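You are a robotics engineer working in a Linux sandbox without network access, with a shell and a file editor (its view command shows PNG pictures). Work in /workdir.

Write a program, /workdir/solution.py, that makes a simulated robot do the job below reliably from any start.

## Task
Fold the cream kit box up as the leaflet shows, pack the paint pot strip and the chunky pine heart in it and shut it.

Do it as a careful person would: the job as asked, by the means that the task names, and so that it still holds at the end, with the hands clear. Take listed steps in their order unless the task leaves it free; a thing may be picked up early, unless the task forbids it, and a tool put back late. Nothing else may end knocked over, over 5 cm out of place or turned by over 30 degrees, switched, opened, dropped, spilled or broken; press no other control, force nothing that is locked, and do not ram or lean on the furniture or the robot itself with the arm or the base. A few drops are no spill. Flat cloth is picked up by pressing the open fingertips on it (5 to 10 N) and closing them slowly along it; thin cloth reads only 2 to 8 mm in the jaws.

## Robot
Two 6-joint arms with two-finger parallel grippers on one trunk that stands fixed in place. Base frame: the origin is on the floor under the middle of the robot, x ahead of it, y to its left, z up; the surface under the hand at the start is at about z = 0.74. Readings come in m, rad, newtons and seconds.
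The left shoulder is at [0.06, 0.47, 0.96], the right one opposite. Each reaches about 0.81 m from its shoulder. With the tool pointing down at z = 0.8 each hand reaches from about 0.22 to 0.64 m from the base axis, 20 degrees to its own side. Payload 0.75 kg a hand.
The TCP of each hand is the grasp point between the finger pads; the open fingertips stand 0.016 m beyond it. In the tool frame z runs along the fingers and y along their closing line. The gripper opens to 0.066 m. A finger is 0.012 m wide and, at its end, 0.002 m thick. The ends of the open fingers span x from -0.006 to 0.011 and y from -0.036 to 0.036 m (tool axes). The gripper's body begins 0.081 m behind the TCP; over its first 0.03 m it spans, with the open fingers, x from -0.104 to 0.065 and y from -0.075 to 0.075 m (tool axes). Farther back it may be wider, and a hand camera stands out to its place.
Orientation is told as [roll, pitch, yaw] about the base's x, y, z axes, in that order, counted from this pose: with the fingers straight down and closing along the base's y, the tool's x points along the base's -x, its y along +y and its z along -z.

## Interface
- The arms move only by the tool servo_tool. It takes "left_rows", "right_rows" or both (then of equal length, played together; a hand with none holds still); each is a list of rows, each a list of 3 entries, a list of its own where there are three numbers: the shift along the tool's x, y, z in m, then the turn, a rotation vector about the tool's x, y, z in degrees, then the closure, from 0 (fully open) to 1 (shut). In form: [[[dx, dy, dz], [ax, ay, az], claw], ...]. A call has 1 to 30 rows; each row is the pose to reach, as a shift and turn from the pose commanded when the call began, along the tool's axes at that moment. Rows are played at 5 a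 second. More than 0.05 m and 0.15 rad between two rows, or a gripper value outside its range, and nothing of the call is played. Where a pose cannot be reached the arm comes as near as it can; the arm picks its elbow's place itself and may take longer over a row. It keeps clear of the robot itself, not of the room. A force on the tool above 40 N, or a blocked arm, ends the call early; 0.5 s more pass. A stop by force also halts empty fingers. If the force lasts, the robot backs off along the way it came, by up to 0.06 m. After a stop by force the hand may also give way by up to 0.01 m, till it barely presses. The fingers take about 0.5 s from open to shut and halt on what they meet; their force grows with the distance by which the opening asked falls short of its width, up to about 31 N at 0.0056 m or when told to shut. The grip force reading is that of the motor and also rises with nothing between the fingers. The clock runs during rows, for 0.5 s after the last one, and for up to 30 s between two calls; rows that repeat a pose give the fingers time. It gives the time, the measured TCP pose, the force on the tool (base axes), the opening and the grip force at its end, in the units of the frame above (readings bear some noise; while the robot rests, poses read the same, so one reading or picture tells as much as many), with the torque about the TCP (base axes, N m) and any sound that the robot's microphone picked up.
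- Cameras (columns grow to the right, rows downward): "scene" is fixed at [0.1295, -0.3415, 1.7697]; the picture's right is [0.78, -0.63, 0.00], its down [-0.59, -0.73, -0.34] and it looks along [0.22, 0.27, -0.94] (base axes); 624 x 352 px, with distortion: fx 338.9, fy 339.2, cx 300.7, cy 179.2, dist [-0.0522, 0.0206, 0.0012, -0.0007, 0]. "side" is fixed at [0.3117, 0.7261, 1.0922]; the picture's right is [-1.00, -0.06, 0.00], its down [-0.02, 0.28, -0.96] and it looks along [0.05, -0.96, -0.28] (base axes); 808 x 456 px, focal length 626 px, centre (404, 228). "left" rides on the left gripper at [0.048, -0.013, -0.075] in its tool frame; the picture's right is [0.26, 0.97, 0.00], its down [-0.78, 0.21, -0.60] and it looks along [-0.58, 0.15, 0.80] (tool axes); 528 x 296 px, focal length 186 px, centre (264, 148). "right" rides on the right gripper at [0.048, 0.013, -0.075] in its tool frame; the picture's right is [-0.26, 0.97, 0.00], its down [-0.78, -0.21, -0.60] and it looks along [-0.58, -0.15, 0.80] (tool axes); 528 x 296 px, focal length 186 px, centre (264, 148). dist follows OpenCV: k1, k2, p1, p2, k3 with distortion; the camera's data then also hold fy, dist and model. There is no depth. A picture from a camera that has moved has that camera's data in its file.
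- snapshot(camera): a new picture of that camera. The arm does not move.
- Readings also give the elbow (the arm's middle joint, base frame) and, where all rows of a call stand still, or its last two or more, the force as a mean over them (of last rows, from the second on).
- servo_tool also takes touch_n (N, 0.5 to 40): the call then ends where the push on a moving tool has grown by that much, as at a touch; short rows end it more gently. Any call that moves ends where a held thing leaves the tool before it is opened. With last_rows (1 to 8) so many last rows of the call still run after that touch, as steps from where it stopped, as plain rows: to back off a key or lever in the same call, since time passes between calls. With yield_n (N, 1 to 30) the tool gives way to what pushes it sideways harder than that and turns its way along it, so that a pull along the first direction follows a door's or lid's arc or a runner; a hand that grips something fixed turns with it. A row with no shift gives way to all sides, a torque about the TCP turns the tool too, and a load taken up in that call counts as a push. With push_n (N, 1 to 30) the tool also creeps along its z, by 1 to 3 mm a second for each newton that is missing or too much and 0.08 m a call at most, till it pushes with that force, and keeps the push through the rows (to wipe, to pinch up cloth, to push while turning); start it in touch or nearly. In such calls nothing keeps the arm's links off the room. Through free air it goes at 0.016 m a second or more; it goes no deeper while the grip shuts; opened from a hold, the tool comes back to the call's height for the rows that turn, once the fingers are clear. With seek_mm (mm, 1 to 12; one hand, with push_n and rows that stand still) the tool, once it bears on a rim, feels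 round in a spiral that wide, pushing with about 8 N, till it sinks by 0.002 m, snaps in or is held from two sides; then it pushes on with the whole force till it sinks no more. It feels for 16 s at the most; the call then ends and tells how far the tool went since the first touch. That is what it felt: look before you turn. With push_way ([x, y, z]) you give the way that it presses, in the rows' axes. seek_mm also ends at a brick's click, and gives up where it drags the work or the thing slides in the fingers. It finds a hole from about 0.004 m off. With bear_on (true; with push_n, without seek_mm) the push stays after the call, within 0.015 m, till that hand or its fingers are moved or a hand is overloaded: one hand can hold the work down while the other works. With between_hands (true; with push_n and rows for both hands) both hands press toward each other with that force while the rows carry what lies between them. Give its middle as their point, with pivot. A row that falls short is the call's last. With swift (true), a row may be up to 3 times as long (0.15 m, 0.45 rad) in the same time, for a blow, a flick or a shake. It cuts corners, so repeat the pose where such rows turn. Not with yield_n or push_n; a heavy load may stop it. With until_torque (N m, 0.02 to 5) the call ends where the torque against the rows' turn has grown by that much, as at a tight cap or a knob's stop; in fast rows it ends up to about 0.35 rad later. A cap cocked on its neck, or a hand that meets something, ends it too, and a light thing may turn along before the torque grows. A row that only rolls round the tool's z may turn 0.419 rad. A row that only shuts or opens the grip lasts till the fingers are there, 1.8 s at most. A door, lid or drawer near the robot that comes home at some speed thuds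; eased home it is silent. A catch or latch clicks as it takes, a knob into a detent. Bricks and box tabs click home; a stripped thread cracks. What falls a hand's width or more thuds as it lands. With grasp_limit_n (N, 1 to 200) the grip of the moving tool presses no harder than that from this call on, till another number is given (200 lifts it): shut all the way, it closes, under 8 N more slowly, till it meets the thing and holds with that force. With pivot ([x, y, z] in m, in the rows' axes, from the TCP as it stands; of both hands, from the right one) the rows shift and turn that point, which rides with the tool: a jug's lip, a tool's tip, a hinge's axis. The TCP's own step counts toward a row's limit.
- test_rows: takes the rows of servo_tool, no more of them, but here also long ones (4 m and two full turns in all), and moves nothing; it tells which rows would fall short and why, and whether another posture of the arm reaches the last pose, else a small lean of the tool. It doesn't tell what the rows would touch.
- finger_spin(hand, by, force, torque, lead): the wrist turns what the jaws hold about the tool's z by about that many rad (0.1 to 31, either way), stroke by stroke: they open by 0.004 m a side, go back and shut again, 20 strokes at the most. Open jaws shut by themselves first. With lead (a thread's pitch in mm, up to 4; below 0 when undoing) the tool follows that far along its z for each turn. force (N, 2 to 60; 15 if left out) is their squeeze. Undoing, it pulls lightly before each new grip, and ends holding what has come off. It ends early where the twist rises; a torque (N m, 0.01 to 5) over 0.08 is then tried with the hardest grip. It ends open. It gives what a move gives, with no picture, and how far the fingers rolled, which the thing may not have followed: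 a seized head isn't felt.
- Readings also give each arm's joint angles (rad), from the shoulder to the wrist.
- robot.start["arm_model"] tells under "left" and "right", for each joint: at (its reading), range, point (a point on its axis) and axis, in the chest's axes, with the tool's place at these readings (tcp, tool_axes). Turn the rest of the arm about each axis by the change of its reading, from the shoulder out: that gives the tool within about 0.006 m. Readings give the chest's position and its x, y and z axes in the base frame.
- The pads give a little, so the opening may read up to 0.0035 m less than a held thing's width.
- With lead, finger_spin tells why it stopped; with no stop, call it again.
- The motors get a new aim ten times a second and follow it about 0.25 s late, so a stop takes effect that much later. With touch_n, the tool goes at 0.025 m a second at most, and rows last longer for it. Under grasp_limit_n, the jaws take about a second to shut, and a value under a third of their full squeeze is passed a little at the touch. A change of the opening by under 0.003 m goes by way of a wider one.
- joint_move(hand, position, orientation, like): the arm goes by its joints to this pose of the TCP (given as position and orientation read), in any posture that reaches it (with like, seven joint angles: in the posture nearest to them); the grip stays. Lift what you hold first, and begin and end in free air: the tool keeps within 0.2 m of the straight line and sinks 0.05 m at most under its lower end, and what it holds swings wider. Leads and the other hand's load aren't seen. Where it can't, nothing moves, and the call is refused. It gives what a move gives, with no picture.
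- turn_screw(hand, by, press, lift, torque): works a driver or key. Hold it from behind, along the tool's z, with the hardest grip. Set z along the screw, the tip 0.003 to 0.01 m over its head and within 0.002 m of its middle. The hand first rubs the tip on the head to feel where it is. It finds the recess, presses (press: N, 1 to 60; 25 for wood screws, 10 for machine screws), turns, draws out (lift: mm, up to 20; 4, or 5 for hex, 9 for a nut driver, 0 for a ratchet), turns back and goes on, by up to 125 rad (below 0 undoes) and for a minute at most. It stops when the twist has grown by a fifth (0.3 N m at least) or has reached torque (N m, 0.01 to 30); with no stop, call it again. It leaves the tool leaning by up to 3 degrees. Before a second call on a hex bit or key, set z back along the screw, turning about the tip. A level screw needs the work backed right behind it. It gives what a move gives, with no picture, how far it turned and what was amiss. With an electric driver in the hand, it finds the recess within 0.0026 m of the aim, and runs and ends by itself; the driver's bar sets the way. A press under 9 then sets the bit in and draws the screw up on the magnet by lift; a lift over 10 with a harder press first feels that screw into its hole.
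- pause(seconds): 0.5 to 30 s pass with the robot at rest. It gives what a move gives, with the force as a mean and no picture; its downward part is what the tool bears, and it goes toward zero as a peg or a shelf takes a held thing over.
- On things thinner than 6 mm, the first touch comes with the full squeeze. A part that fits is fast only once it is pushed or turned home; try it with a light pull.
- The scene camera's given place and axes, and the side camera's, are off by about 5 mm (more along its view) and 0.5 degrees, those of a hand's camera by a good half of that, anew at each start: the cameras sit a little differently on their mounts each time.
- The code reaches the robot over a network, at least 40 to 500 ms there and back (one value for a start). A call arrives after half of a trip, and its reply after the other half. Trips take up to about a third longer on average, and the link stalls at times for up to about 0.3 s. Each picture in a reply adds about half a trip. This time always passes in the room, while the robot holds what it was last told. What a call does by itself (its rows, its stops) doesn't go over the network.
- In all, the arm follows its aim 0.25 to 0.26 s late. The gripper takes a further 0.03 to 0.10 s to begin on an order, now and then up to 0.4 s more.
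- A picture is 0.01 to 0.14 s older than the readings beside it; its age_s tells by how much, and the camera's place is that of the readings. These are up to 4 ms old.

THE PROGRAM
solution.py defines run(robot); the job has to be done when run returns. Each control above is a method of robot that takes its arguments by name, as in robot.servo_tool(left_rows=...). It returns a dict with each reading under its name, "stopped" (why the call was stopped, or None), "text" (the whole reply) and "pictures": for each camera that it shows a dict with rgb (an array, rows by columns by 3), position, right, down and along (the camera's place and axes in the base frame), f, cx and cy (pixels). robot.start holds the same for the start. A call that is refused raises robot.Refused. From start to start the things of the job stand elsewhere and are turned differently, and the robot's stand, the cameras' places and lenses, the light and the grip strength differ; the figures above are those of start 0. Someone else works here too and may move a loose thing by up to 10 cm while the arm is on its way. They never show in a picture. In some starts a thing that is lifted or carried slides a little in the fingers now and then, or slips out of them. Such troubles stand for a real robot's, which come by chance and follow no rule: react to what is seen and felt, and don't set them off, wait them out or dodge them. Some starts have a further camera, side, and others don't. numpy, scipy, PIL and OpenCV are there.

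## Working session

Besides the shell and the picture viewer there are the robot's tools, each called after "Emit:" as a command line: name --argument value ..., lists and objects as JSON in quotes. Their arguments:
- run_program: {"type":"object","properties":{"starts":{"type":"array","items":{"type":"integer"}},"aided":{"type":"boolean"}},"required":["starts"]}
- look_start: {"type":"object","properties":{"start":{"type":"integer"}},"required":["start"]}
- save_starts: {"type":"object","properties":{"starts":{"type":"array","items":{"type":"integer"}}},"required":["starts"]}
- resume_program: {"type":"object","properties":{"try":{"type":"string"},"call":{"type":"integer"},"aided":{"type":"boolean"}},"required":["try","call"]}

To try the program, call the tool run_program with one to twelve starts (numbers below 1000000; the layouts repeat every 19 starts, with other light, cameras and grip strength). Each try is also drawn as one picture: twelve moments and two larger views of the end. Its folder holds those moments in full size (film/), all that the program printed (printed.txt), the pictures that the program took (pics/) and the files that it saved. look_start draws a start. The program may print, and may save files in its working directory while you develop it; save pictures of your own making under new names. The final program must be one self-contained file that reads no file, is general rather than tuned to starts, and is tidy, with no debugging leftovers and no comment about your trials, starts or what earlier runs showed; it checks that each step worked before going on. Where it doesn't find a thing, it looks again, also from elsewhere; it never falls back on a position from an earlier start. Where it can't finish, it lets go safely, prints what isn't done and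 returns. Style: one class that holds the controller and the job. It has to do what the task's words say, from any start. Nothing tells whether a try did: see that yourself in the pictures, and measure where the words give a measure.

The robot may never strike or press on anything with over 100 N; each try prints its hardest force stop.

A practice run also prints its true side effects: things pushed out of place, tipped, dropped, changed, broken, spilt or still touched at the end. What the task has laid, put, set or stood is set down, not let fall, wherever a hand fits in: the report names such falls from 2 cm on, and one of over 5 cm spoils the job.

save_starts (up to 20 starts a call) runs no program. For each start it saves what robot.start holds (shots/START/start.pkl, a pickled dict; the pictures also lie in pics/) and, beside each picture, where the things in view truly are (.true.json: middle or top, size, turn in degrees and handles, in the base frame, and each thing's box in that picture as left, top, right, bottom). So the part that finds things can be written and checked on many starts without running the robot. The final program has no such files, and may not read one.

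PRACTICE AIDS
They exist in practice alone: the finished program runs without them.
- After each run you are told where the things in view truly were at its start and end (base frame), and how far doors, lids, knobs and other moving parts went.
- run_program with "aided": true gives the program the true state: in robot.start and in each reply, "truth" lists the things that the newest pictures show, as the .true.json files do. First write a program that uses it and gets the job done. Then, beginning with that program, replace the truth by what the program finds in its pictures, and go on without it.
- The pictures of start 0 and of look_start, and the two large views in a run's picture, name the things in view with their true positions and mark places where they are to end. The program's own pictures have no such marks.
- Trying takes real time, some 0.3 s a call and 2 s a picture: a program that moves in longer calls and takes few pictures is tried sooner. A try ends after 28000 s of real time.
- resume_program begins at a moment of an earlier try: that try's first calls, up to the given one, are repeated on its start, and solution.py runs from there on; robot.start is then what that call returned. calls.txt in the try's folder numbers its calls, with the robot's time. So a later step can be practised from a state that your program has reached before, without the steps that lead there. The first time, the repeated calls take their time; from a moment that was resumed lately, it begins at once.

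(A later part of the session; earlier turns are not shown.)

Emit:
run_program --starts '[200,201,202,203,204,205,206,207,208,209,210,211]'

```text
start 200: the program ran to its end; ended at 1252 s after 638 calls; force stops 0; side effects: none; picture: runs/103_start200/film.png
truly, at the start (base frame, m): cream kit box middle [0.382, -0.011, 0.741], turned -172.0 degrees; paint pot strip middle [0.355, 0.302, 0.752], turned -99.0 degrees; cream kit box inside top [0.382, -0.012, 0.742], turned -172.0 degrees; chunky pine heart middle [0.459, 0.251, 0.75], turned 147.0 degrees; cream kit box right side middle [0.28, -0.025, 0.741], turned to -0.0 degrees (shut 90.0, open 0.0); cream kit box back wall middle [0.396, -0.117, 0.741], turned to -0.0 degrees (shut 90.0, open 0.0); cream kit box right back ear middle [0.295, -0.13, 0.741], turned to 0.0 degrees (shut 90.0, open 0.0); cream kit box front wall middle [0.367, 0.095, 0.741], turned to -0.0 degrees (shut 90.0, open 0.0); cream kit box left side middle [0.484, 0.003, 0.741], turned to -0.0 degrees (shut 90.0, open 0.0); cream kit box right front ear middle [0.266, 0.081, 0.741], turned to -0.0 degrees (shut 90.0, open 0.0); cream kit box left back ear middle [0.498, -0.102, 0.741], turned to 0.0 degrees (shut 90.0, open 0.0); cream kit box wall top middle [0.363, 0.124, 0.741], turned to -0.0 degrees (shut 90.0, open 0.0); cream kit box lid middle [0.41, -0.218, 0.741], turned to 0.0 degrees (shut 90.0, open 0.0); cream kit box right lid wing middle [0.319, -0.235, 0.741], turned to 0.0 degrees (shut 90.0, open 0.0); cream kit box left front ear middle [0.469, 0.109, 0.741], turned to -0.0 degrees (shut 90.0, open 0.0); cream kit box inner wall middle [0.359, 0.152, 0.741], turned to -0.0 degrees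 (shut 90.0, open 0.0)
truly, at the end (base frame, m): cream kit box middle [0.338, -0.018, 0.741], turned 178.0 degrees; paint pot strip middle [0.332, -0.048, 0.754], turned 177.0 degrees; cream kit box inside top [0.338, -0.019, 0.742], turned 178.0 degrees; chunky pine heart middle [0.33, 0.001, 0.752], turned -136.0 degrees; blue sock middle [0.549, 0.44, 0.744], its own corners (two of the hem, then the upper outer ends) [[0.408, 0.477, 0.745], [0.541, 0.374, 0.745], [0.701, 0.447, 0.746], [0.674, 0.497, 0.747]], the middle of its top edge [0.521, 0.445, 0.741], 100% lying open; blue sock middle [0.549, 0.345, 0.744], its own corners (two of the hem, then the upper outer ends) [[0.408, 0.382, 0.745], [0.541, 0.279, 0.745], [0.701, 0.352, 0.746], [0.674, 0.402, 0.747]], the middle of its top edge [0.521, 0.35, 0.741], 100% lying open; cream kit box back wall middle [0.334, -0.099, 0.768], turned to 87.8 degrees (shut 90.0, open 0.0); cream kit box right back ear middle [0.287, -0.094, 0.768], turned to 89.5 degrees (shut 90.0, open 0.0); cream kit box left back ear middle [0.382, -0.098, 0.768], turned to 89.5 degrees (shut 90.0, open 0.0); cream kit box wall top middle [0.341, 0.06, 0.794], turned to 92.4 degrees (shut 90.0, open 0.0); tea towel middle [0.557, -0.6, 0.761], its own corners [[0.67, -0.511, 0.754], [0.667, -0.597, 0.75], [0.461, -0.693, 0.741], [0.588, -0.559, 0.786]], 21% lying open; cream kit box right front ear middle [0.294, 0.062, 0.768], turned to 89.6 degrees (shut 90.0, open 0.0); cream kit box front wall middle [0.341, 0.063, 0.768], turned to 89.5 degrees (shut 90.0, open 0.0); cream kit box inner wall middle [0.341, 0.057, 0.768], turned to 86.8 degrees (shut 90.0, open 0.0); cream kit box lid flap middle [0.341, 0.053, 0.767], turned to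 85.6 degrees (shut 90.0, open 0.0); cream kit box left front ear middle [0.388, 0.058, 0.768], turned to 89.6 degrees (shut 90.0, open 0.0)
truly, parts that move: cream kit box right side turns from 90 (shut) to 0 (open) degrees: -0 at the start, -0 to 154.2 on the way, 89.7 at the end; cream kit box back wall turns from 90 (shut) to 0 (open) degrees: -0 at the start, -6.6 to 87.8 on the way, 87.8 at the end; cream kit box right back ear turns from 90 (shut) to 0 (open) degrees: 0 at the start, -51.7 to 162.1 on the way, 89.5 at the end; cream kit box front wall turns from 90 (shut) to 0 (open) degrees: -0 at the start, -0.3 to 90.5 on the way, 89.5 at the end; cream kit box left side turns from 90 (shut) to 0 (open) degrees: -0 at the start, -0 to 148.9 on the way, 89.6 at the end; cream kit box right front ear turns from 90 (shut) to 0 (open) degrees: -0 at the start, -51.7 to 162.7 on the way, 89.6 at the end; cream kit box left back ear turns from 90 (shut) to 0 (open) degrees: 0 at the start, -24.8 to 165.2 on the way, 89.5 at the end; cream kit box wall top turns from 90 (shut) to 0 (open) degrees: -0 at the start, -0.9 to 95.6 on the way, 92.4 at the end

start 201: the program ran to its end; ended at 1206 s after 638 calls; force stops 0; side effects: none; picture: runs/103_start201/film.png
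truly, at the start (base frame, m): cream kit box middle [0.401, -0.31, 0.741], turned -149.0 degrees; paint pot strip middle [0.445, 0.194, 0.752], turned 11.0 degrees; cream kit box inside top [0.402, -0.311, 0.742], turned -149.0 degrees; chunky pine heart middle [0.421, 0.01, 0.75], turned -87.0 degrees; cream kit box inner wall middle [0.316, -0.168, 0.741], turned to -0.0 degrees (shut 90.0, open 0.0); cream kit box wall top middle [0.331, -0.193, 0.741], turned to -0.0 degrees (shut 90.0, open 0.0); cream kit box left front ear middle [0.434, -0.165, 0.741], turned to -0.0 degrees (shut 90.0, open 0.0); cream kit box front wall middle [0.346, -0.218, 0.741], turned to -0.0 degrees (shut 90.0, open 0.0); cream kit box right side middle [0.313, -0.362, 0.741], turned to -0.0 degrees (shut 90.0, open 0.0); cream kit box right back ear middle [0.368, -0.454, 0.741], turned to 0.0 degrees (shut 90.0, open 0.0); cream kit box back wall middle [0.456, -0.402, 0.741], turned to -0.0 degrees (shut 90.0, open 0.0); cream kit box right front ear middle [0.258, -0.271, 0.741], turned to -0.0 degrees (shut 90.0, open 0.0); cream kit box right lid wing middle [0.431, -0.54, 0.741], turned to 0.0 degrees (shut 90.0, open 0.0); cream kit box left side middle [0.489, -0.257, 0.741], turned to -0.0 degrees (shut 90.0, open 0.0); cream kit box lid middle [0.508, -0.49, 0.741], turned to 0.0 degrees (shut 90.0, open 0.0); cream kit box left back ear middle [0.543, -0.349, 0.741], turned to 0.0 degrees (shut 90.0, open 0.0)
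truly, at the end (base frame, m): cream kit box middle [0.355, -0.029, 0.741], turned 178.0 degrees; paint pot strip middle [0.35, -0.057, 0.754], turned 178.0 degrees; cream kit box inside top [0.355, -0.03, 0.742], turned 178.0 degrees; chunky pine heart middle [0.36, 0.002, 0.752], turned 44.0 degrees; cream kit box back wall middle [0.351, -0.11, 0.768], turned to 87.7 degrees (shut 90.0, open 0.0); cream kit box right back ear middle [0.304, -0.105, 0.767], turned to 89.5 degrees (shut 90.0, open 0.0); cream kit box left back ear middle [0.399, -0.108, 0.768], turned to 89.5 degrees (shut 90.0, open 0.0); cream kit box wall top middle [0.358, 0.049, 0.794], turned to 92.5 degrees (shut 90.0, open 0.0); cream kit box right front ear middle [0.311, 0.051, 0.767], turned to 89.6 degrees (shut 90.0, open 0.0); cream kit box front wall middle [0.358, 0.052, 0.768], turned to 89.5 degrees (shut 90.0, open 0.0); cream kit box inner wall middle [0.358, 0.046, 0.768], turned to 86.7 degrees (shut 90.0, open 0.0); cream kit box lid middle [0.354, -0.035, 0.793], turned to 93.1 degrees (shut 90.0, open 0.0); cream kit box lid flap middle [0.357, 0.042, 0.77], turned to 86.7 degrees (shut 90.0, open 0.0); cream kit box left front ear middle [0.405, 0.047, 0.768], turned to 89.6 degrees (shut 90.0, open 0.0); cream kit box right lid wing middle [0.282, -0.029, 0.772], turned to 89.6 degrees (shut 90.0, open 0.0); cream kit box right side middle [0.279, -0.026, 0.768], turned to 90.5 degrees (shut 90.0, open 0.0)
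truly, parts that move: cream kit box inner wall turns from 90 (shut) to 0 (open) degrees: -0 at the start, -0.2 to 138 on the way, 86.7 at the end; cream kit box wall top turns from 90 (shut) to 0 (open) degrees: -0 at the start, -0.6 to 94.9 on the way, 92.5 at the end; cream kit box left front ear turns from 90 (shut) to 0 (open) degrees: -0 at the start, -27.7 to 160.8 on the way, 89.6 at the end; cream kit box front wall turns from 90 (shut) to 0 (open) degrees: -0 at the start, -0.4 to 90.6 on the way, 89.5 at the end; cream kit box right side turns from 90 (shut) to 0 (open) degrees: -0 at the start, -0 to 151.4 on the way, 90.5 at the end; cream kit box right back ear turns from 90 (shut) to 0 (open) degrees: 0 at the start, -41.7 to 162.3 on the way, 89.5 at the end; cream kit box back wall turns from 90 (shut) to 0 (open) degrees: -0 at the start, -2 to 87.7 on the way, 87.7 at the end; cream kit box right front ear turns from 90 (shut) to 0 (open) degrees: -0 at the start, -41.7 to 162.3 on the way, 89.6 at the end

start 202: the program ran to its end; ended at 1322 s after 698 calls; force stops 0; side effects: none; picture: runs/103_start202/film.png
truly, at the start (base frame, m): cream kit box middle [0.353, -0.227, 0.741], turned 156.0 degrees; paint pot strip middle [0.442, 0.055, 0.752], turned -139.0 degrees; cream kit box inside top [0.352, -0.228, 0.742], turned 156.0 degrees; chunky pine heart middle [0.336, 0.029, 0.75], turned -120.0 degrees; cream kit box right front ear middle [0.304, -0.087, 0.741], turned to -0.0 degrees (shut 90.0, open 0.0); cream kit box inner wall middle [0.421, -0.077, 0.741], turned to -0.0 degrees (shut 90.0, open 0.0); cream kit box wall top middle [0.409, -0.103, 0.741], turned to -0.0 degrees (shut 90.0, open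 0.0); cream kit box front wall middle [0.397, -0.129, 0.741], turned to -0.0 degrees (shut 90.0, open 0.0); cream kit box left side middle [0.446, -0.269, 0.741], turned to -0.0 degrees (shut 90.0, open 0.0); kit box leaflet middle [0.626, -0.232, 0.873], turned -102.0 degrees; cream kit box left back ear middle [0.402, -0.366, 0.741], turned to 0.0 degrees (shut 90.0, open 0.0); cream kit box back wall middle [0.309, -0.324, 0.741], turned to -0.0 degrees (shut 90.0, open 0.0); cream kit box right side middle [0.259, -0.185, 0.741], turned to -0.0 degrees (shut 90.0, open 0.0); cream kit box left front ear middle [0.49, -0.172, 0.741], turned to -0.0 degrees (shut 90.0, open 0.0); blue sock middle [0.549, 0.195, 0.744], its own corners (two of the hem, then the upper outer ends) [[0.408, 0.232, 0.745], [0.541, 0.129, 0.745], [0.701, 0.202, 0.746], [0.674, 0.252, 0.747]], the middle of its top edge [0.521, 0.2, 0.741], 100% lying open; cream kit box right back ear middle [0.216, -0.282, 0.741], turned to 0.0 degrees (shut 90.0, open 0.0)
truly, at the end (base frame, m): cream kit box middle [0.349, -0.014, 0.741], turned 179.0 degrees; paint pot strip middle [0.345, -0.046, 0.754], turned -180.0 degrees; cream kit box inside top [0.349, -0.015, 0.742], turned 179.0 degrees; chunky pine heart middle [0.353, 0.006, 0.752], turned 134.0 degrees; blue sock middle [0.549, 0.29, 0.744], its own corners (two of the hem, then the upper outer ends) [[0.408, 0.327, 0.745], [0.541, 0.224, 0.745], [0.701, 0.297, 0.746], [0.674, 0.347, 0.747]], the middle of its top edge [0.521, 0.295, 0.741], 100% lying open; cream kit box back wall middle [0.348, -0.096, 0.768], turned to 87.7 degrees (shut 90.0, open 0.0); cream kit box right back ear middle [0.301, -0.091, 0.768], turned to 89.5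 degrees (shut 90.0, open 0.0); cream kit box left back ear middle [0.396, -0.092, 0.768], turned to 89.5 degrees (shut 90.0, open 0.0); kit box leaflet middle [0.626, -0.232, 0.873], turned -102.0 degrees; cream kit box wall top middle [0.35, 0.064, 0.794], turned to 92.7 degrees (shut 90.0, open 0.0); cream kit box right front ear middle [0.303, 0.064, 0.768], turned to 89.6 degrees (shut 90.0, open 0.0); cream kit box front wall middle [0.35, 0.067, 0.768], turned to 89.5 degrees (shut 90.0, open 0.0); cream kit box inner wall middle [0.35, 0.061, 0.768], turned to 86.5 degrees (shut 90.0, open 0.0); cream kit box lid flap middle [0.35, 0.057, 0.77], turned to 86.8 degrees (shut 90.0, open 0.0); blue sock middle [0.549, 0.195, 0.744], its own corners (two of the hem, then the upper outer ends) [[0.408, 0.232, 0.745], [0.541, 0.129, 0.745], [0.701, 0.202, 0.746], [0.674, 0.252, 0.747]], the middle of its top edge [0.521, 0.2, 0.741], 100% lying open; cream kit box left front ear middle [0.397, 0.063, 0.768], turned to 89.6 degrees (shut 90.0, open 0.0)
truly, parts that move: cream kit box right front ear turns from 90 (shut) to 0 (open) degrees: -0 at the start, -35.4 to 161.7 on the way, 89.6 at the end; cream kit box inner wall turns from 90 (shut) to 0 (open) degrees: -0 at the start, -0.1 to 135.3 on the way, 86.5 at the end; cream kit box wall top turns from 90 (shut) to 0 (open) degrees: -0 at the start, -0 to 95.7 on the way, 92.7 at the end; cream kit box front wall turns from 90 (shut) to 0 (open) degrees: -0 at the start, -0.2 to 90.5 on the way, 89.5 at the end; cream kit box left side turns from 90 (shut) to 0 (open) degrees: -0 at the start, -0 to 148.5 on the way, 89.6 at the end; cream kit box left back ear turns from 90 (shut) to 0 (open) degrees: 0 at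 the start, -28.2 to 162.9 on the way, 89.5 at the end; cream kit box back wall turns from 90 (shut) to 0 (open) degrees: -0 at the start, -6.5 to 87.7 on the way, 87.7 at the end; cream kit box right side turns from 90 (shut) to 0 (open) degrees: -0 at the start, -0 to 150 on the way, 89.6 at the end

start 203: the program ran to its end; ended at 1446 s after 645 calls; force stops 0; side effects: none; picture: runs/103_start203/film.png
truly, at the start (base frame, m): cream kit box middle [0.297, -0.171, 0.741], turned -164.0 degrees; paint pot strip middle [0.331, 0.137, 0.752], turned -127.0 degrees; cream kit box inside top [0.297, -0.172, 0.742], turned -164.0 degrees; chunky pine heart middle [0.49, 0.011, 0.75], turned -56.0 degrees; cream kit box left side middle [0.396, -0.143, 0.741], turned to -0.0 degrees (shut 90.0, open 0.0); cream kit box front wall middle [0.268, -0.068, 0.741], turned to -0.0 degrees (shut 90.0, open 0.0); cream kit box inner wall middle [0.253, -0.012, 0.741], turned to -0.0 degrees (shut 90.0, open 0.0); cream kit box back wall middle [0.326, -0.274, 0.741], turned to -0.0 degrees (shut 90.0, open 0.0); cream kit box right side middle [0.198, -0.198, 0.741], turned to -0.0 degrees (shut 90.0, open 0.0); cream kit box wall top middle [0.261, -0.039, 0.741], turned to -0.0 degrees (shut 90.0, open 0.0); cream kit box left front ear middle [0.367, -0.04, 0.741], turned to -0.0 degrees (shut 90.0, open 0.0); cream kit box left back ear middle [0.424, -0.246, 0.741], turned to 0.0 degrees (shut 90.0, open 0.0); cream kit box right front ear middle [0.17, -0.095, 0.741], turned to -0.0 degrees (shut 90.0, open 0.0); cream kit box right back ear middle [0.227, -0.301, 0.741], turned to 0.0 degrees (shut 90.0, open 0.0); cream kit box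 lid middle [0.353, -0.372, 0.741], turned to 0.0 degrees (shut 90.0, open 0.0); kit box leaflet middle [0.584, -0.302, 0.873], turned -88.0 degrees
truly, at the end (base frame, m): cream kit box middle [0.345, -0.029, 0.741], turned 179.0 degrees; paint pot strip middle [0.342, -0.058, 0.754], turned 178.0 degrees; cream kit box inside top [0.345, -0.031, 0.742], turned 179.0 degrees; chunky pine heart middle [0.336, -0.005, 0.752], turned -137.0 degrees; kit box leaflet middle [0.587, -0.302, 0.873], turned -88.0 degrees; blue sock middle [0.549, 0.34, 0.744], its own corners (two of the hem, then the upper outer ends) [[0.408, 0.378, 0.745], [0.541, 0.275, 0.745], [0.701, 0.347, 0.746], [0.674, 0.398, 0.747]], the middle of its top edge [0.521, 0.345, 0.741], 100% lying open; cream kit box back wall middle [0.344, -0.111, 0.768], turned to 87.8 degrees (shut 90.0, open 0.0); cream kit box left back ear middle [0.391, -0.108, 0.768], turned to 89.5 degrees (shut 90.0, open 0.0); blue sock middle [0.549, 0.245, 0.744], its own corners (two of the hem, then the upper outer ends) [[0.408, 0.283, 0.745], [0.541, 0.18, 0.745], [0.701, 0.252, 0.746], [0.674, 0.303, 0.747]], the middle of its top edge [0.521, 0.25, 0.741], 100% lying open; cream kit box wall top middle [0.347, 0.049, 0.794], turned to 92.3 degrees (shut 90.0, open 0.0); cream kit box front wall middle [0.347, 0.051, 0.768], turned to 89.5 degrees (shut 90.0, open 0.0); cream kit box inner wall middle [0.347, 0.045, 0.768], turned to 86.9 degrees (shut 90.0, open 0.0); cream kit box lid flap middle [0.347, 0.041, 0.767], turned to 85.9 degrees (shut 90.0, open 0.0); cream kit box lid middle [0.345, -0.036, 0.791], turned to 93.9 degrees (shut 90.0, open 0.0); cream kit box left front ear middle [0.394, 0.048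, 0.768], turned to 89.6 degrees (shut 90.0, open 0.0); cream kit box right lid wing middle [0.273, -0.031, 0.771], turned to 90.8 degrees (shut 90.0, open 0.0)
truly, parts that move: cream kit box left side turns from 90 (shut) to 0 (open) degrees: -0 at the start, -0 to 149.1 on the way, 89.6 at the end; cream kit box front wall turns from 90 (shut) to 0 (open) degrees: -0 at the start, -0.2 to 90.5 on the way, 89.5 at the end; cream kit box inner wall turns from 90 (shut) to 0 (open) degrees: -0 at the start, -0.1 to 142.1 on the way, 86.9 at the end; cream kit box back wall turns from 90 (shut) to 0 (open) degrees: -0 at the start, -3.8 to 87.8 on the way, 87.8 at the end; cream kit box right side turns from 90 (shut) to 0 (open) degrees: -0 at the start, -0 to 153.3 on the way, 91.2 at the end; cream kit box wall top turns from 90 (shut) to 0 (open) degrees: -0 at the start, -0.6 to 95.3 on the way, 92.3 at the end; cream kit box left front ear turns from 90 (shut) to 0 (open) degrees: -0 at the start, -30.1 to 161.3 on the way, 89.6 at the end; cream kit box left back ear turns from 90 (shut) to 0 (open) degrees: 0 at the start, -30 to 163.7 on the way, 89.5 at the end

start 204: the program ran to its end; ended at 1283 s after 607 calls; force stops 0; side effects: none; picture: runs/103_start204/film.png
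truly, at the start (base frame, m): cream kit box middle [0.372, -0.208, 0.741], turned 177.0 degrees; paint pot strip middle [0.385, 0.052, 0.752], turned 177.0 degrees; cream kit box inside top [0.372, -0.209, 0.742], turned 177.0 degrees; chunky pine heart middle [0.31, 0.168, 0.75], turned 14.0 degrees; cream kit box back wall middle [0.367, -0.315, 0.741], turned to -0.0 degrees (shut 90.0, open 0.0); cream kit box left side middle [0.475, -0.213, 0.741], turned to -0.0 degrees (shut 90.0, open 0.0); cream kit box left back ear middle [0.469, -0.319, 0.741], turned to 0.0 degrees (shut 90.0, open 0.0); cream kit box right side middle [0.27, -0.203, 0.741], turned to -0.0 degrees (shut 90.0, open 0.0); cream kit box right back ear middle [0.265, -0.309, 0.741], turned to 0.0 degrees (shut 90.0, open 0.0); cream kit box front wall middle [0.378, -0.101, 0.741], turned to -0.0 degrees (shut 90.0, open 0.0); cream kit box lid middle [0.362, -0.417, 0.741], turned to 0.0 degrees (shut 90.0, open 0.0); cream kit box left lid wing middle [0.454, -0.425, 0.741], turned to 0.0 degrees (shut 90.0, open 0.0); cream kit box left front ear middle [0.48, -0.106, 0.741], turned to -0.0 degrees (shut 90.0, open 0.0); cream kit box inner wall middle [0.38, -0.043, 0.741], turned to -0.0 degrees (shut 90.0, open 0.0); cream kit box wall top middle [0.379, -0.072, 0.741], turned to -0.0 degrees (shut 90.0, open 0.0); cream kit box right front ear middle [0.275, -0.096, 0.741], turned to -0.0 degrees (shut 90.0, open 0.0)
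truly, at the end (base frame, m): cream kit box middle [0.346, -0.019, 0.741], turned -180.0 degrees; paint pot strip middle [0.343, -0.047, 0.754], turned -1.0 degrees; cream kit box inside top [0.346, -0.021, 0.742], turned -180.0 degrees; chunky pine heart middle [0.351, 0.004, 0.752], turned 134.0 degrees; blue sock middle [0.549, 0.39, 0.744], its own corners (two of the hem, then the upper outer ends) [[0.408, 0.427, 0.745], [0.541, 0.324, 0.745], [0.701, 0.397, 0.746], [0.674, 0.447, 0.747]], the middle of its top edge [0.521, 0.395, 0.741], 100% lying open; cream kit box back wall middle [0.346, -0.101, 0.768], turned to 87.7 degrees (shut 90.0, open 0.0); cream kit box right back ear middle [0.299, -0.098, 0.767], turned to 89.5 degrees (shut 90.0, open 0.0); blue sock middle [0.549, 0.295, 0.744], its own corners (two of the hem, then the upper outer ends) [[0.408, 0.332, 0.745], [0.541, 0.229, 0.745], [0.701, 0.302, 0.746], [0.674, 0.352, 0.747]], the middle of its top edge [0.521, 0.3, 0.741], 100% lying open; cream kit box left back ear middle [0.394, -0.097, 0.768], turned to 89.5 degrees (shut 90.0, open 0.0); cream kit box wall top middle [0.345, 0.059, 0.794], turned to 92.6 degrees (shut 90.0, open 0.0); cream kit box front wall middle [0.345, 0.061, 0.768], turned to 89.5 degrees (shut 90.0, open 0.0); cream kit box right front ear middle [0.299, 0.058, 0.767], turned to 89.6 degrees (shut 90.0, open 0.0); cream kit box inner wall middle [0.345, 0.055, 0.768], turned to 86.7 degrees (shut 90.0, open 0.0); cream kit box lid flap middle [0.345, 0.051, 0.769], turned to 86.6 degrees (shut 90.0, open 0.0); cream kit box lid middle [0.346, -0.026, 0.792], turned to 93.2 degrees (shut 90.0, open 0.0); cream kit box left front ear middle [0.392, 0.059, 0.768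], turned to 89.6 degrees (shut 90.0, open 0.0)
truly, parts that move: cream kit box back wall turns from 90 (shut) to 0 (open) degrees: -0 at the start, -4.6 to 87.7 on the way, 87.7 at the end; cream kit box left side turns from 90 (shut) to 0 (open) degrees: -0 at the start, -0 to 149 on the way, 89.6 at the end; cream kit box left back ear turns from 90 (shut) to 0 (open) degrees: 0 at the start, -27.2 to 162.7 on the way, 89.5 at the end; cream kit box right side turns from 90 (shut) to 0 (open) degrees: -0 at the start, -0 to 154 on the way, 91.2 at the end; cream kit box right back ear turns from 90 (shut) to 0 (open) degrees: 0 at the start, -51.9 to 161.6 on the way, 89.5 at the end; cream kit box front wall turns from 90 (shut) to 0 (open) degrees: -0 at the start, -0.2 to 90.5 on the way, 89.5 at the end; cream kit box lid turns from 90 (shut) to 0 (open) degrees: 0 at the start, -0.5 to 104.6 on the way, 93.2 at the end; cream kit box left lid wing turns from 90 (shut) to 0 (open) degrees: 0 at the start, 0 to 155 on the way, 88.1 at the end

start 205: the program ran to its end; ended at 1172 s after 608 calls; force stops 0; side effects: none; picture: runs/103_start205/film.png
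truly, at the start (base frame, m): cream kit box middle [0.281, -0.241, 0.741], turned -171.0 degrees; paint pot strip middle [0.313, 0.148, 0.752], turned 0.0 degrees; cream kit box inside top [0.282, -0.242, 0.742], turned -171.0 degrees; chunky pine heart middle [0.329, 0.07, 0.75], turned -41.0 degrees; cream kit box left back ear middle [0.399, -0.33, 0.741], turned to 0.0 degrees (shut 90.0, open 0.0); cream kit box left lid wing middle [0.406, -0.437, 0.741], turned to 0.0 degrees (shut 90.0, open 0.0); kit box leaflet middle [0.62, -0.227, 0.873], turned -89.0 degrees; cream kit box back wall middle [0.298, -0.347, 0.741], turned to -0.0 degrees (shut 90.0, open 0.0); cream kit box lid middle [0.314, -0.448, 0.741], turned to 0.0 degrees (shut 90.0, open 0.0); cream kit box left side middle [0.383, -0.225, 0.741], turned to -0.0 degrees (shut 90.0, open 0.0); cream kit box inner wall middle [0.256, -0.078, 0.741], turned to -0.0 degrees (shut 90.0, open 0.0); cream kit box left front ear middle [0.366, -0.119, 0.741], turned to -0.0 degrees (shut 90.0, open 0.0); cream kit box wall top middle [0.26, -0.107, 0.741], turned to -0.0 degrees (shut 90.0, open 0.0); cream kit box lid flap middle [0.33, -0.545, 0.741], turned to 0.0 degrees (shut 90.0, open 0.0); cream kit box front wall middle [0.265, -0.135, 0.741], turned to -0.0 degrees (shut 90.0, open 0.0); cream kit box right lid wing middle [0.223, -0.466, 0.741], turned to 0.0 degrees (shut 90.0, open 0.0)
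truly, at the end (base frame, m): cream kit box middle [0.344, -0.029, 0.741], turned 179.0 degrees; paint pot strip middle [0.339, -0.058, 0.754], turned 180.0 degrees; cream kit box inside top [0.344, -0.03, 0.742], turned 179.0 degrees; chunky pine heart middle [0.348, -0.011, 0.752], turned 134.0 degrees; blue sock middle [0.549, 0.34, 0.744], its own corners (two of the hem, then the upper outer ends) [[0.409, 0.377, 0.744], [0.541, 0.274, 0.745], [0.701, 0.347, 0.745], [0.674, 0.397, 0.747]], the middle of its top edge [0.521, 0.344, 0.741], 100% lying open; cream kit box back wall middle [0.343, -0.11, 0.768], turned to 87.7 degrees (shut 90.0, open 0.0); cream kit box left back ear middle [0.391, -0.107, 0.768], turned to 89.5 degrees (shut 90.0, open 0.0); blue sock middle [0.549, 0.245, 0.744], its own corners (two of the hem, then the upper outer ends) [[0.408, 0.282, 0.745], [0.541, 0.179, 0.745], [0.701, 0.252, 0.746], [0.674, 0.302, 0.747]], the middle of its top edge [0.521, 0.25, 0.741], 100% lying open; cream kit box wall top middle [0.345, 0.049, 0.794], turned to 93.1 degrees (shut 90.0, open 0.0); kit box leaflet middle [0.62, -0.227, 0.873], turned -89.0 degrees; cream kit box front wall middle [0.345, 0.052, 0.768], turned to 89.5 degrees (shut 90.0, open 0.0); cream kit box inner wall middle [0.345, 0.046, 0.768], turned to 86.1 degrees (shut 90.0, open 0.0); cream kit box lid flap middle [0.345, 0.042, 0.769], turned to 86.5 degrees (shut 90.0, open 0.0); cream kit box left front ear middle [0.392, 0.049, 0.768], turned to 89.6 degrees (shut 90.0, open 0.0); cream kit box lid middle [0.344, -0.035, 0.792], turned to 93.3 degrees (shut 90.0, open 0.0); cream kit box right side middle [0.268, -0.028, 0.768], turned to 91.3 degrees (shut 90.0, open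 0.0)
truly, parts that move: cream kit box left back ear turns from 90 (shut) to 0 (open) degrees: 0 at the start, -20.1 to 163.2 on the way, 89.5 at the end; cream kit box left lid wing turns from 90 (shut) to 0 (open) degrees: 0 at the start, 0 to 155.6 on the way, 88.5 at the end; cream kit box back wall turns from 90 (shut) to 0 (open) degrees: -0 at the start, -7.1 to 87.7 on the way, 87.7 at the end; cream kit box lid turns from 90 (shut) to 0 (open) degrees: 0 at the start, -0.4 to 104.5 on the way, 93.3 at the end; cream kit box left side turns from 90 (shut) to 0 (open) degrees: -0 at the start, -0 to 147.2 on the way, 89.6 at the end; cream kit box inner wall turns from 90 (shut) to 0 (open) degrees: -0 at the start, -0.1 to 143.6 on the way, 86.1 at the end; cream kit box left front ear turns from 90 (shut) to 0 (open) degrees: -0 at the start, -19.8 to 160.4 on the way, 89.6 at the end; cream kit box wall top turns from 90 (shut) to 0 (open) degrees: -0 at the start, -0.7 to 95.7 on the way, 93.1 at the end

start 206: the program ran to its end; ended at 1220 s after 595 calls; force stops 0; side effects: none; picture: runs/103_start206/film.png
truly, at the start (base frame, m): cream kit box middle [0.297, -0.129, 0.741], turned 171.0 degrees; paint pot strip middle [0.574, 0.194, 0.752], turned 130.0 degrees; cream kit box inside top [0.297, -0.131, 0.742], turned 171.0 degrees; chunky pine heart middle [0.32, 0.178, 0.75], turned -36.0 degrees; cream kit box left side middle [0.399, -0.145, 0.741], turned to -0.0 degrees (shut 90.0, open 0.0); cream kit box left front ear middle [0.415, -0.039, 0.741], turned to -0.0 degrees (shut 90.0, open 0.0); cream kit box front wall middle [0.314, -0.024, 0.741], turned to -0.0 degrees (shut 90.0, open 0.0); cream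 kit box wall top middle [0.318, 0.005, 0.741], turned to -0.0 degrees (shut 90.0, open 0.0); cream kit box left back ear middle [0.382, -0.25, 0.741], turned to 0.0 degrees (shut 90.0, open 0.0); cream kit box inner wall middle [0.323, 0.033, 0.741], turned to -0.0 degrees (shut 90.0, open 0.0); kit box leaflet middle [0.653, -0.14, 0.873], turned -73.0 degrees; cream kit box back wall middle [0.281, -0.235, 0.741], turned to -0.0 degrees (shut 90.0, open 0.0); cream kit box right side middle [0.196, -0.114, 0.741], turned to -0.0 degrees (shut 90.0, open 0.0); cream kit box right front ear middle [0.213, -0.008, 0.741], turned to -0.0 degrees (shut 90.0, open 0.0); cream kit box right back ear middle [0.18, -0.219, 0.741], turned to 0.0 degrees (shut 90.0, open 0.0); cream kit box left lid wing middle [0.356, -0.354, 0.741], turned to 0.0 degrees (shut 90.0, open 0.0)
truly, at the end (base frame, m): cream kit box middle [0.351, -0.018, 0.741], turned 177.0 degrees; paint pot strip middle [0.346, -0.048, 0.754], turned -3.0 degrees; cream kit box inside top [0.35, -0.019, 0.742], turned 177.0 degrees; chunky pine heart middle [0.344, 0.002, 0.752], turned -137.0 degrees; blue sock middle [0.549, 0.395, 0.744], its own corners (two of the hem, then the upper outer ends) [[0.408, 0.432, 0.745], [0.541, 0.329, 0.745], [0.701, 0.402, 0.746], [0.674, 0.452, 0.747]], the middle of its top edge [0.521, 0.4, 0.741], 100% lying open; blue sock middle [0.549, 0.49, 0.744], its own corners (two of the hem, then the upper outer ends) [[0.408, 0.527, 0.745], [0.541, 0.424, 0.745], [0.701, 0.497, 0.746], [0.674, 0.547, 0.747]], the middle of its top edge [0.521, 0.495, 0.741], 100% lying open; cream kit box back wall middle [0.346, -0.099, 0.768], turned to 87.7 degrees (shut 90.0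, open 0.0); tea towel middle [0.557, -0.55, 0.761], its own corners [[0.67, -0.461, 0.754], [0.667, -0.547, 0.75], [0.461, -0.643, 0.741], [0.588, -0.509, 0.786]], 21% lying open; cream kit box left back ear middle [0.394, -0.098, 0.768], turned to 89.5 degrees (shut 90.0, open 0.0); cream kit box wall top middle [0.355, 0.06, 0.794], turned to 92.7 degrees (shut 90.0, open 0.0); cream kit box front wall middle [0.355, 0.063, 0.768], turned to 89.5 degrees (shut 90.0, open 0.0); cream kit box inner wall middle [0.355, 0.057, 0.768], turned to 86.5 degrees (shut 90.0, open 0.0); cream kit box lid flap middle [0.354, 0.053, 0.77], turned to 86.7 degrees (shut 90.0, open 0.0); cream kit box left front ear middle [0.402, 0.057, 0.768], turned to 89.6 degrees (shut 90.0, open 0.0); cream kit box lid middle [0.35, -0.024, 0.793], turned to 93.1 degrees (shut 90.0, open 0.0); cream kit box right side middle [0.274, -0.014, 0.768], turned to 89.6 degrees (shut 90.0, open 0.0)
truly, parts that move: cream kit box left side turns from 90 (shut) to 0 (open) degrees: -0 at the start, -0 to 148.7 on the way, 89.6 at the end; cream kit box left front ear turns from 90 (shut) to 0 (open) degrees: -0 at the start, -23.7 to 160.9 on the way, 89.6 at the end; cream kit box front wall turns from 90 (shut) to 0 (open) degrees: -0 at the start, -2.5 to 90.5 on the way, 89.5 at the end; cream kit box wall top turns from 90 (shut) to 0 (open) degrees: -0 at the start, -0.6 to 95.1 on the way, 92.7 at the end; cream kit box left back ear turns from 90 (shut) to 0 (open) degrees: 0 at the start, -24 to 162.4 on the way, 89.5 at the end; cream kit box inner wall turns from 90 (shut) to 0 (open) degrees: -0 at the start, -0.1 to 138.5 on the way, 86.5 at the end; cream kit box back wall turns from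 90 (shut) to 0 (open) degrees: -0 at the start, -4.9 to 87.8 on the way, 87.7 at the end; cream kit box right side turns from 90 (shut) to 0 (open) degrees: -0 at the start, -0 to 150 on the way, 89.6 at the end

start 207: the program ran to its end; ended at 1282 s after 646 calls; force stops 0; side effects: none; picture: runs/103_start207/film.png
truly, at the start (base frame, m): cream kit box middle [0.37, -0.332, 0.741], turned -166.0 degrees; paint pot strip middle [0.339, 0.101, 0.752], turned -161.0 degrees; cream kit box inside top [0.37, -0.334, 0.742], turned -166.0 degrees; chunky pine heart middle [0.369, 0.026, 0.75], turned 178.0 degrees; cream kit box right back ear middle [0.295, -0.46, 0.741], turned to 0.0 degrees (shut 90.0, open 0.0); cream kit box back wall middle [0.395, -0.436, 0.741], turned to -0.0 degrees (shut 90.0, open 0.0); cream kit box right lid wing middle [0.33, -0.561, 0.741], turned to 0.0 degrees (shut 90.0, open 0.0); cream kit box lid middle [0.419, -0.536, 0.741], turned to 0.0 degrees (shut 90.0, open 0.0); cream kit box inner wall middle [0.331, -0.172, 0.741], turned to -0.0 degrees (shut 90.0, open 0.0); cream kit box wall top middle [0.337, -0.2, 0.741], turned to -0.0 degrees (shut 90.0, open 0.0); cream kit box right side middle [0.27, -0.357, 0.741], turned to -0.0 degrees (shut 90.0, open 0.0); cream kit box left back ear middle [0.494, -0.411, 0.741], turned to 0.0 degrees (shut 90.0, open 0.0); cream kit box left lid wing middle [0.51, -0.517, 0.741], turned to 0.0 degrees (shut 90.0, open 0.0); cream kit box front wall middle [0.344, -0.228, 0.741], turned to -0.0 degrees (shut 90.0, open 0.0); cream kit box lid flap middle [0.443, -0.631, 0.741], turned to 0.0 degrees (shut 90.0, open 0.0); cream kit box right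 front ear middle [0.245, -0.253, 0.741], turned to -0.0 degrees (shut 90.0, open 0.0)
truly, at the end (base frame, m): cream kit box middle [0.354, -0.025, 0.741], turned 178.0 degrees; paint pot strip middle [0.349, -0.053, 0.754], turned -180.0 degrees; cream kit box inside top [0.354, -0.026, 0.742], turned 178.0 degrees; chunky pine heart middle [0.346, -0.001, 0.752], turned -136.0 degrees; cream kit box back wall middle [0.352, -0.106, 0.768], turned to 87.7 degrees (shut 90.0, open 0.0); cream kit box right back ear middle [0.304, -0.101, 0.768], turned to 89.5 degrees (shut 90.0, open 0.0); cream kit box left back ear middle [0.4, -0.104, 0.768], turned to 89.5 degrees (shut 90.0, open 0.0); cream kit box wall top middle [0.356, 0.054, 0.794], turned to 92.1 degrees (shut 90.0, open 0.0); blue sock middle [0.599, 0.29, 0.744], its own corners (two of the hem, then the upper outer ends) [[0.458, 0.327, 0.745], [0.591, 0.224, 0.745], [0.751, 0.297, 0.746], [0.724, 0.347, 0.747]], the middle of its top edge [0.571, 0.295, 0.741], 100% lying open; cream kit box front wall middle [0.356, 0.056, 0.768], turned to 89.5 degrees (shut 90.0, open 0.0); cream kit box inner wall middle [0.356, 0.05, 0.768], turned to 87.1 degrees (shut 90.0, open 0.0); cream kit box lid flap middle [0.356, 0.046, 0.769], turned to 86.5 degrees (shut 90.0, open 0.0); cream kit box lid middle [0.354, -0.031, 0.792], turned to 93.3 degrees (shut 90.0, open 0.0); cream kit box left front ear middle [0.403, 0.052, 0.768], turned to 89.6 degrees (shut 90.0, open 0.0); cream kit box right lid wing middle [0.282, -0.026, 0.772], turned to 90.1 degrees (shut 90.0, open 0.0); kit box leaflet middle [0.681, -0.234, 0.873], turned -85.0 degrees
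truly, parts that move: cream kit box right back ear turns from 90 (shut) to 0 (open) degrees: 0 at the start, -27.7 to 162.7 on the way, 89.5 at the end; cream kit box back wall turns from 90 (shut) to 0 (open) degrees: -0 at the start, -3.8 to 87.7 on the way, 87.7 at the end; cream kit box right lid wing turns from 90 (shut) to 0 (open) degrees: 0 at the start, 0 to 156.9 on the way, 90.1 at the end; cream kit box lid turns from 90 (shut) to 0 (open) degrees: 0 at the start, -0.5 to 104 on the way, 93.3 at the end; cream kit box inner wall turns from 90 (shut) to 0 (open) degrees: -0 at the start, -0.1 to 149.1 on the way, 87.1 at the end; cream kit box wall top turns from 90 (shut) to 0 (open) degrees: -0 at the start, -0.4 to 94.9 on the way, 92.1 at the end; cream kit box right side turns from 90 (shut) to 0 (open) degrees: -0 at the start, -0 to 148 on the way, 89.5 at the end; cream kit box left back ear turns from 90 (shut) to 0 (open) degrees: 0 at the start, -27.9 to 163.2 on the way, 89.5 at the end

start 208: the program ran to its end; ended at 1151 s after 615 calls; force stops 0; side effects: none; picture: runs/103_start208/film.png
truly, at the start (base frame, m): cream kit box middle [0.36, -0.172, 0.741], turned 164.0 degrees; paint pot strip middle [0.356, 0.31, 0.752], turned -130.0 degrees; cream kit box inside top [0.359, -0.173, 0.742], turned 164.0 degrees; chunky pine heart middle [0.412, 0.193, 0.75], turned -155.0 degrees; cream kit box front wall middle [0.388, -0.069, 0.741], turned to -0.0 degrees (shut 90.0, open 0.0); cream kit box right front ear middle [0.29, -0.041, 0.741], turned to -0.0 degrees (shut 90.0, open 0.0); cream kit box wall top middle [0.396, -0.041, 0.741], turned to -0.0 degrees (shut 90.0, open 0.0); cream kit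 box right side middle [0.261, -0.144, 0.741], turned to -0.0 degrees (shut 90.0, open 0.0); cream kit box inner wall middle [0.404, -0.013, 0.741], turned to -0.0 degrees (shut 90.0, open 0.0); cream kit box left front ear middle [0.487, -0.096, 0.741], turned to -0.0 degrees (shut 90.0, open 0.0); cream kit box left side middle [0.459, -0.199, 0.741], turned to -0.0 degrees (shut 90.0, open 0.0); cream kit box back wall middle [0.331, -0.275, 0.741], turned to -0.0 degrees (shut 90.0, open 0.0); cream kit box right back ear middle [0.233, -0.247, 0.741], turned to 0.0 degrees (shut 90.0, open 0.0); cream kit box left back ear middle [0.43, -0.302, 0.741], turned to 0.0 degrees (shut 90.0, open 0.0); kit box leaflet middle [0.651, -0.177, 0.873], turned -91.0 degrees; cream kit box lid middle [0.304, -0.374, 0.741], turned to 0.0 degrees (shut 90.0, open 0.0)
truly, at the end (base frame, m): cream kit box middle [0.353, -0.026, 0.741], turned 179.0 degrees; paint pot strip middle [0.348, -0.056, 0.754], turned 178.0 degrees; cream kit box inside top [0.353, -0.028, 0.742], turned 179.0 degrees; chunky pine heart middle [0.344, -0.001, 0.752], turned -48.0 degrees; cream kit box back wall middle [0.351, -0.108, 0.768], turned to 87.7 degrees (shut 90.0, open 0.0); cream kit box right back ear middle [0.304, -0.103, 0.767], turned to 89.5 degrees (shut 90.0, open 0.0); cream kit box left back ear middle [0.399, -0.105, 0.768], turned to 89.5 degrees (shut 90.0, open 0.0); blue sock middle [0.599, 0.44, 0.744], its own corners (two of the hem, then the upper outer ends) [[0.458, 0.478, 0.745], [0.591, 0.375, 0.745], [0.751, 0.447, 0.746], [0.724, 0.498, 0.747]], the middle of its top edge [0.57, 0.445, 0.741], 100% lying open; blue sock middle [0.599, 0.345, 0.744], its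 own corners (two of the hem, then the upper outer ends) [[0.458, 0.383, 0.745], [0.591, 0.28, 0.745], [0.751, 0.352, 0.746], [0.724, 0.403, 0.747]], the middle of its top edge [0.571, 0.35, 0.741], 100% lying open; cream kit box wall top middle [0.355, 0.052, 0.794], turned to 93.2 degrees (shut 90.0, open 0.0); cream kit box right front ear middle [0.308, 0.053, 0.767], turned to 89.6 degrees (shut 90.0, open 0.0); cream kit box front wall middle [0.355, 0.055, 0.768], turned to 89.5 degrees (shut 90.0, open 0.0); cream kit box inner wall middle [0.355, 0.049, 0.768], turned to 86.0 degrees (shut 90.0, open 0.0); cream kit box lid flap middle [0.355, 0.045, 0.768], turned to 86.1 degrees (shut 90.0, open 0.0); cream kit box left front ear middle [0.402, 0.051, 0.768], turned to 89.6 degrees (shut 90.0, open 0.0); tea towel middle [0.607, -0.6, 0.761], its own corners [[0.721, -0.511, 0.754], [0.718, -0.597, 0.75], [0.511, -0.692, 0.741], [0.638, -0.559, 0.786]], 21% lying open
truly, parts that move: cream kit box front wall turns from 90 (shut) to 0 (open) degrees: -0 at the start, -1.4 to 90.5 on the way, 89.5 at the end; cream kit box right front ear turns from 90 (shut) to 0 (open) degrees: -0 at the start, -43.4 to 162.5 on the way, 89.6 at the end; cream kit box wall top turns from 90 (shut) to 0 (open) degrees: -0 at the start, -0.8 to 95.8 on the way, 93.2 at the end; cream kit box right side turns from 90 (shut) to 0 (open) degrees: -0 at the start, -0 to 151.9 on the way, 90.1 at the end; cream kit box inner wall turns from 90 (shut) to 0 (open) degrees: -0 at the start, -0.1 to 141.2 on the way, 86 at the end; cream kit box left front ear turns from 90 (shut) to 0 (open) degrees: -0 at the start, -40.5 to 161.1 on the way, 89.6 at the end; cream kit box left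 side turns from 90 (shut) to 0 (open) degrees: -0 at the start, -0 to 151.3 on the way, 89.7 at the end; cream kit box back wall turns from 90 (shut) to 0 (open) degrees: -0 at the start, -3.2 to 87.8 on the way, 87.7 at the end

start 209: the program ran to its end; ended at 1469 s after 683 calls; force stops 0; side effects: none; picture: runs/103_start209/film.png
truly, at the start (base frame, m): cream kit box middle [0.438, -0.236, 0.741], turned 143.0 degrees; paint pot strip middle [0.532, 0.144, 0.752], turned 20.0 degrees; cream kit box inside top [0.437, -0.237, 0.742], turned 143.0 degrees; chunky pine heart middle [0.381, 0.161, 0.75], turned -122.0 degrees; cream kit box right side middle [0.356, -0.174, 0.741], turned to -0.0 degrees (shut 90.0, open 0.0); cream kit box right back ear middle [0.292, -0.259, 0.741], turned to 0.0 degrees (shut 90.0, open 0.0); cream kit box right front ear middle [0.421, -0.089, 0.741], turned to -0.0 degrees (shut 90.0, open 0.0); cream kit box back wall middle [0.374, -0.321, 0.741], turned to -0.0 degrees (shut 90.0, open 0.0); cream kit box front wall middle [0.503, -0.151, 0.741], turned to -0.0 degrees (shut 90.0, open 0.0); cream kit box wall top middle [0.52, -0.127, 0.741], turned to -0.0 degrees (shut 90.0, open 0.0); cream kit box left side middle [0.52, -0.298, 0.741], turned to -0.0 degrees (shut 90.0, open 0.0); cream kit box inner wall middle [0.538, -0.104, 0.741], turned to -0.0 degrees (shut 90.0, open 0.0); cream kit box left back ear middle [0.456, -0.383, 0.741], turned to 0.0 degrees (shut 90.0, open 0.0); cream kit box right lid wing middle [0.236, -0.35, 0.741], turned to 0.0 degrees (shut 90.0, open 0.0); cream kit box left front ear middle [0.584, -0.212, 0.741], turned to -0.0 degrees (shut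 90.0, open 0.0); cream kit box lid middle [0.312, -0.403, 0.741], turned to 0.0 degrees (shut 90.0, open 0.0)
truly, at the end (base frame, m): cream kit box middle [0.346, -0.017, 0.741], turned -180.0 degrees; paint pot strip middle [0.349, -0.045, 0.754], turned -2.0 degrees; cream kit box inside top [0.346, -0.018, 0.742], turned -180.0 degrees; chunky pine heart middle [0.355, 0.016, 0.752], turned 44.0 degrees; cream kit box right back ear middle [0.299, -0.095, 0.767], turned to 89.5 degrees (shut 90.0, open 0.0); cream kit box back wall middle [0.347, -0.098, 0.768], turned to 87.8 degrees (shut 90.0, open 0.0); cream kit box left back ear middle [0.394, -0.094, 0.768], turned to 89.5 degrees (shut 90.0, open 0.0); cream kit box wall top middle [0.346, 0.061, 0.794], turned to 93.0 degrees (shut 90.0, open 0.0); cream kit box right front ear middle [0.299, 0.061, 0.767], turned to 89.6 degrees (shut 90.0, open 0.0); cream kit box front wall middle [0.346, 0.064, 0.768], turned to 89.5 degrees (shut 90.0, open 0.0); cream kit box inner wall middle [0.346, 0.058, 0.768], turned to 86.2 degrees (shut 90.0, open 0.0); cream kit box lid flap middle [0.346, 0.054, 0.766], turned to 85.6 degrees (shut 90.0, open 0.0); cream kit box left front ear middle [0.393, 0.062, 0.768], turned to 89.6 degrees (shut 90.0, open 0.0); cream kit box lid middle [0.346, -0.023, 0.791], turned to 94.2 degrees (shut 90.0, open 0.0); cream kit box right lid wing middle [0.274, -0.021, 0.77], turned to 89.4 degrees (shut 90.0, open 0.0); cream kit box right side middle [0.27, -0.017, 0.768], turned to 90.1 degrees (shut 90.0, open 0.0)
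truly, parts that move: cream kit box right side turns from 90 (shut) to 0 (open) degrees: -0 at the start, -0 to 153.3 on the way, 90.1 at the end; cream kit box right back ear turns from 90 (shut) to 0 (open) degrees: 0 at the start, -49.3 to 160.6 on the way, 89.5 at the end; cream kit box right front ear turns from 90 (shut) to 0 (open) degrees: -0 at the start, -49.4 to 162.3 on the way, 89.6 at the end; cream kit box back wall turns from 90 (shut) to 0 (open) degrees: -0 at the start, -2.4 to 87.9 on the way, 87.8 at the end; cream kit box front wall turns from 90 (shut) to 0 (open) degrees: -0 at the start, -0.2 to 90.5 on the way, 89.5 at the end; cream kit box wall top turns from 90 (shut) to 0 (open) degrees: -0 at the start, -0.7 to 95.4 on the way, 93 at the end; cream kit box left side turns from 90 (shut) to 0 (open) degrees: -0 at the start, -0 to 149.9 on the way, 89.6 at the end; cream kit box inner wall turns from 90 (shut) to 0 (open) degrees: -0 at the start, -0.1 to 148.8 on the way, 86.2 at the end

start 210: the program ran to its end; ended at 1258 s after 643 calls; force stops 0; side effects: none; picture: runs/103_start210/film.png
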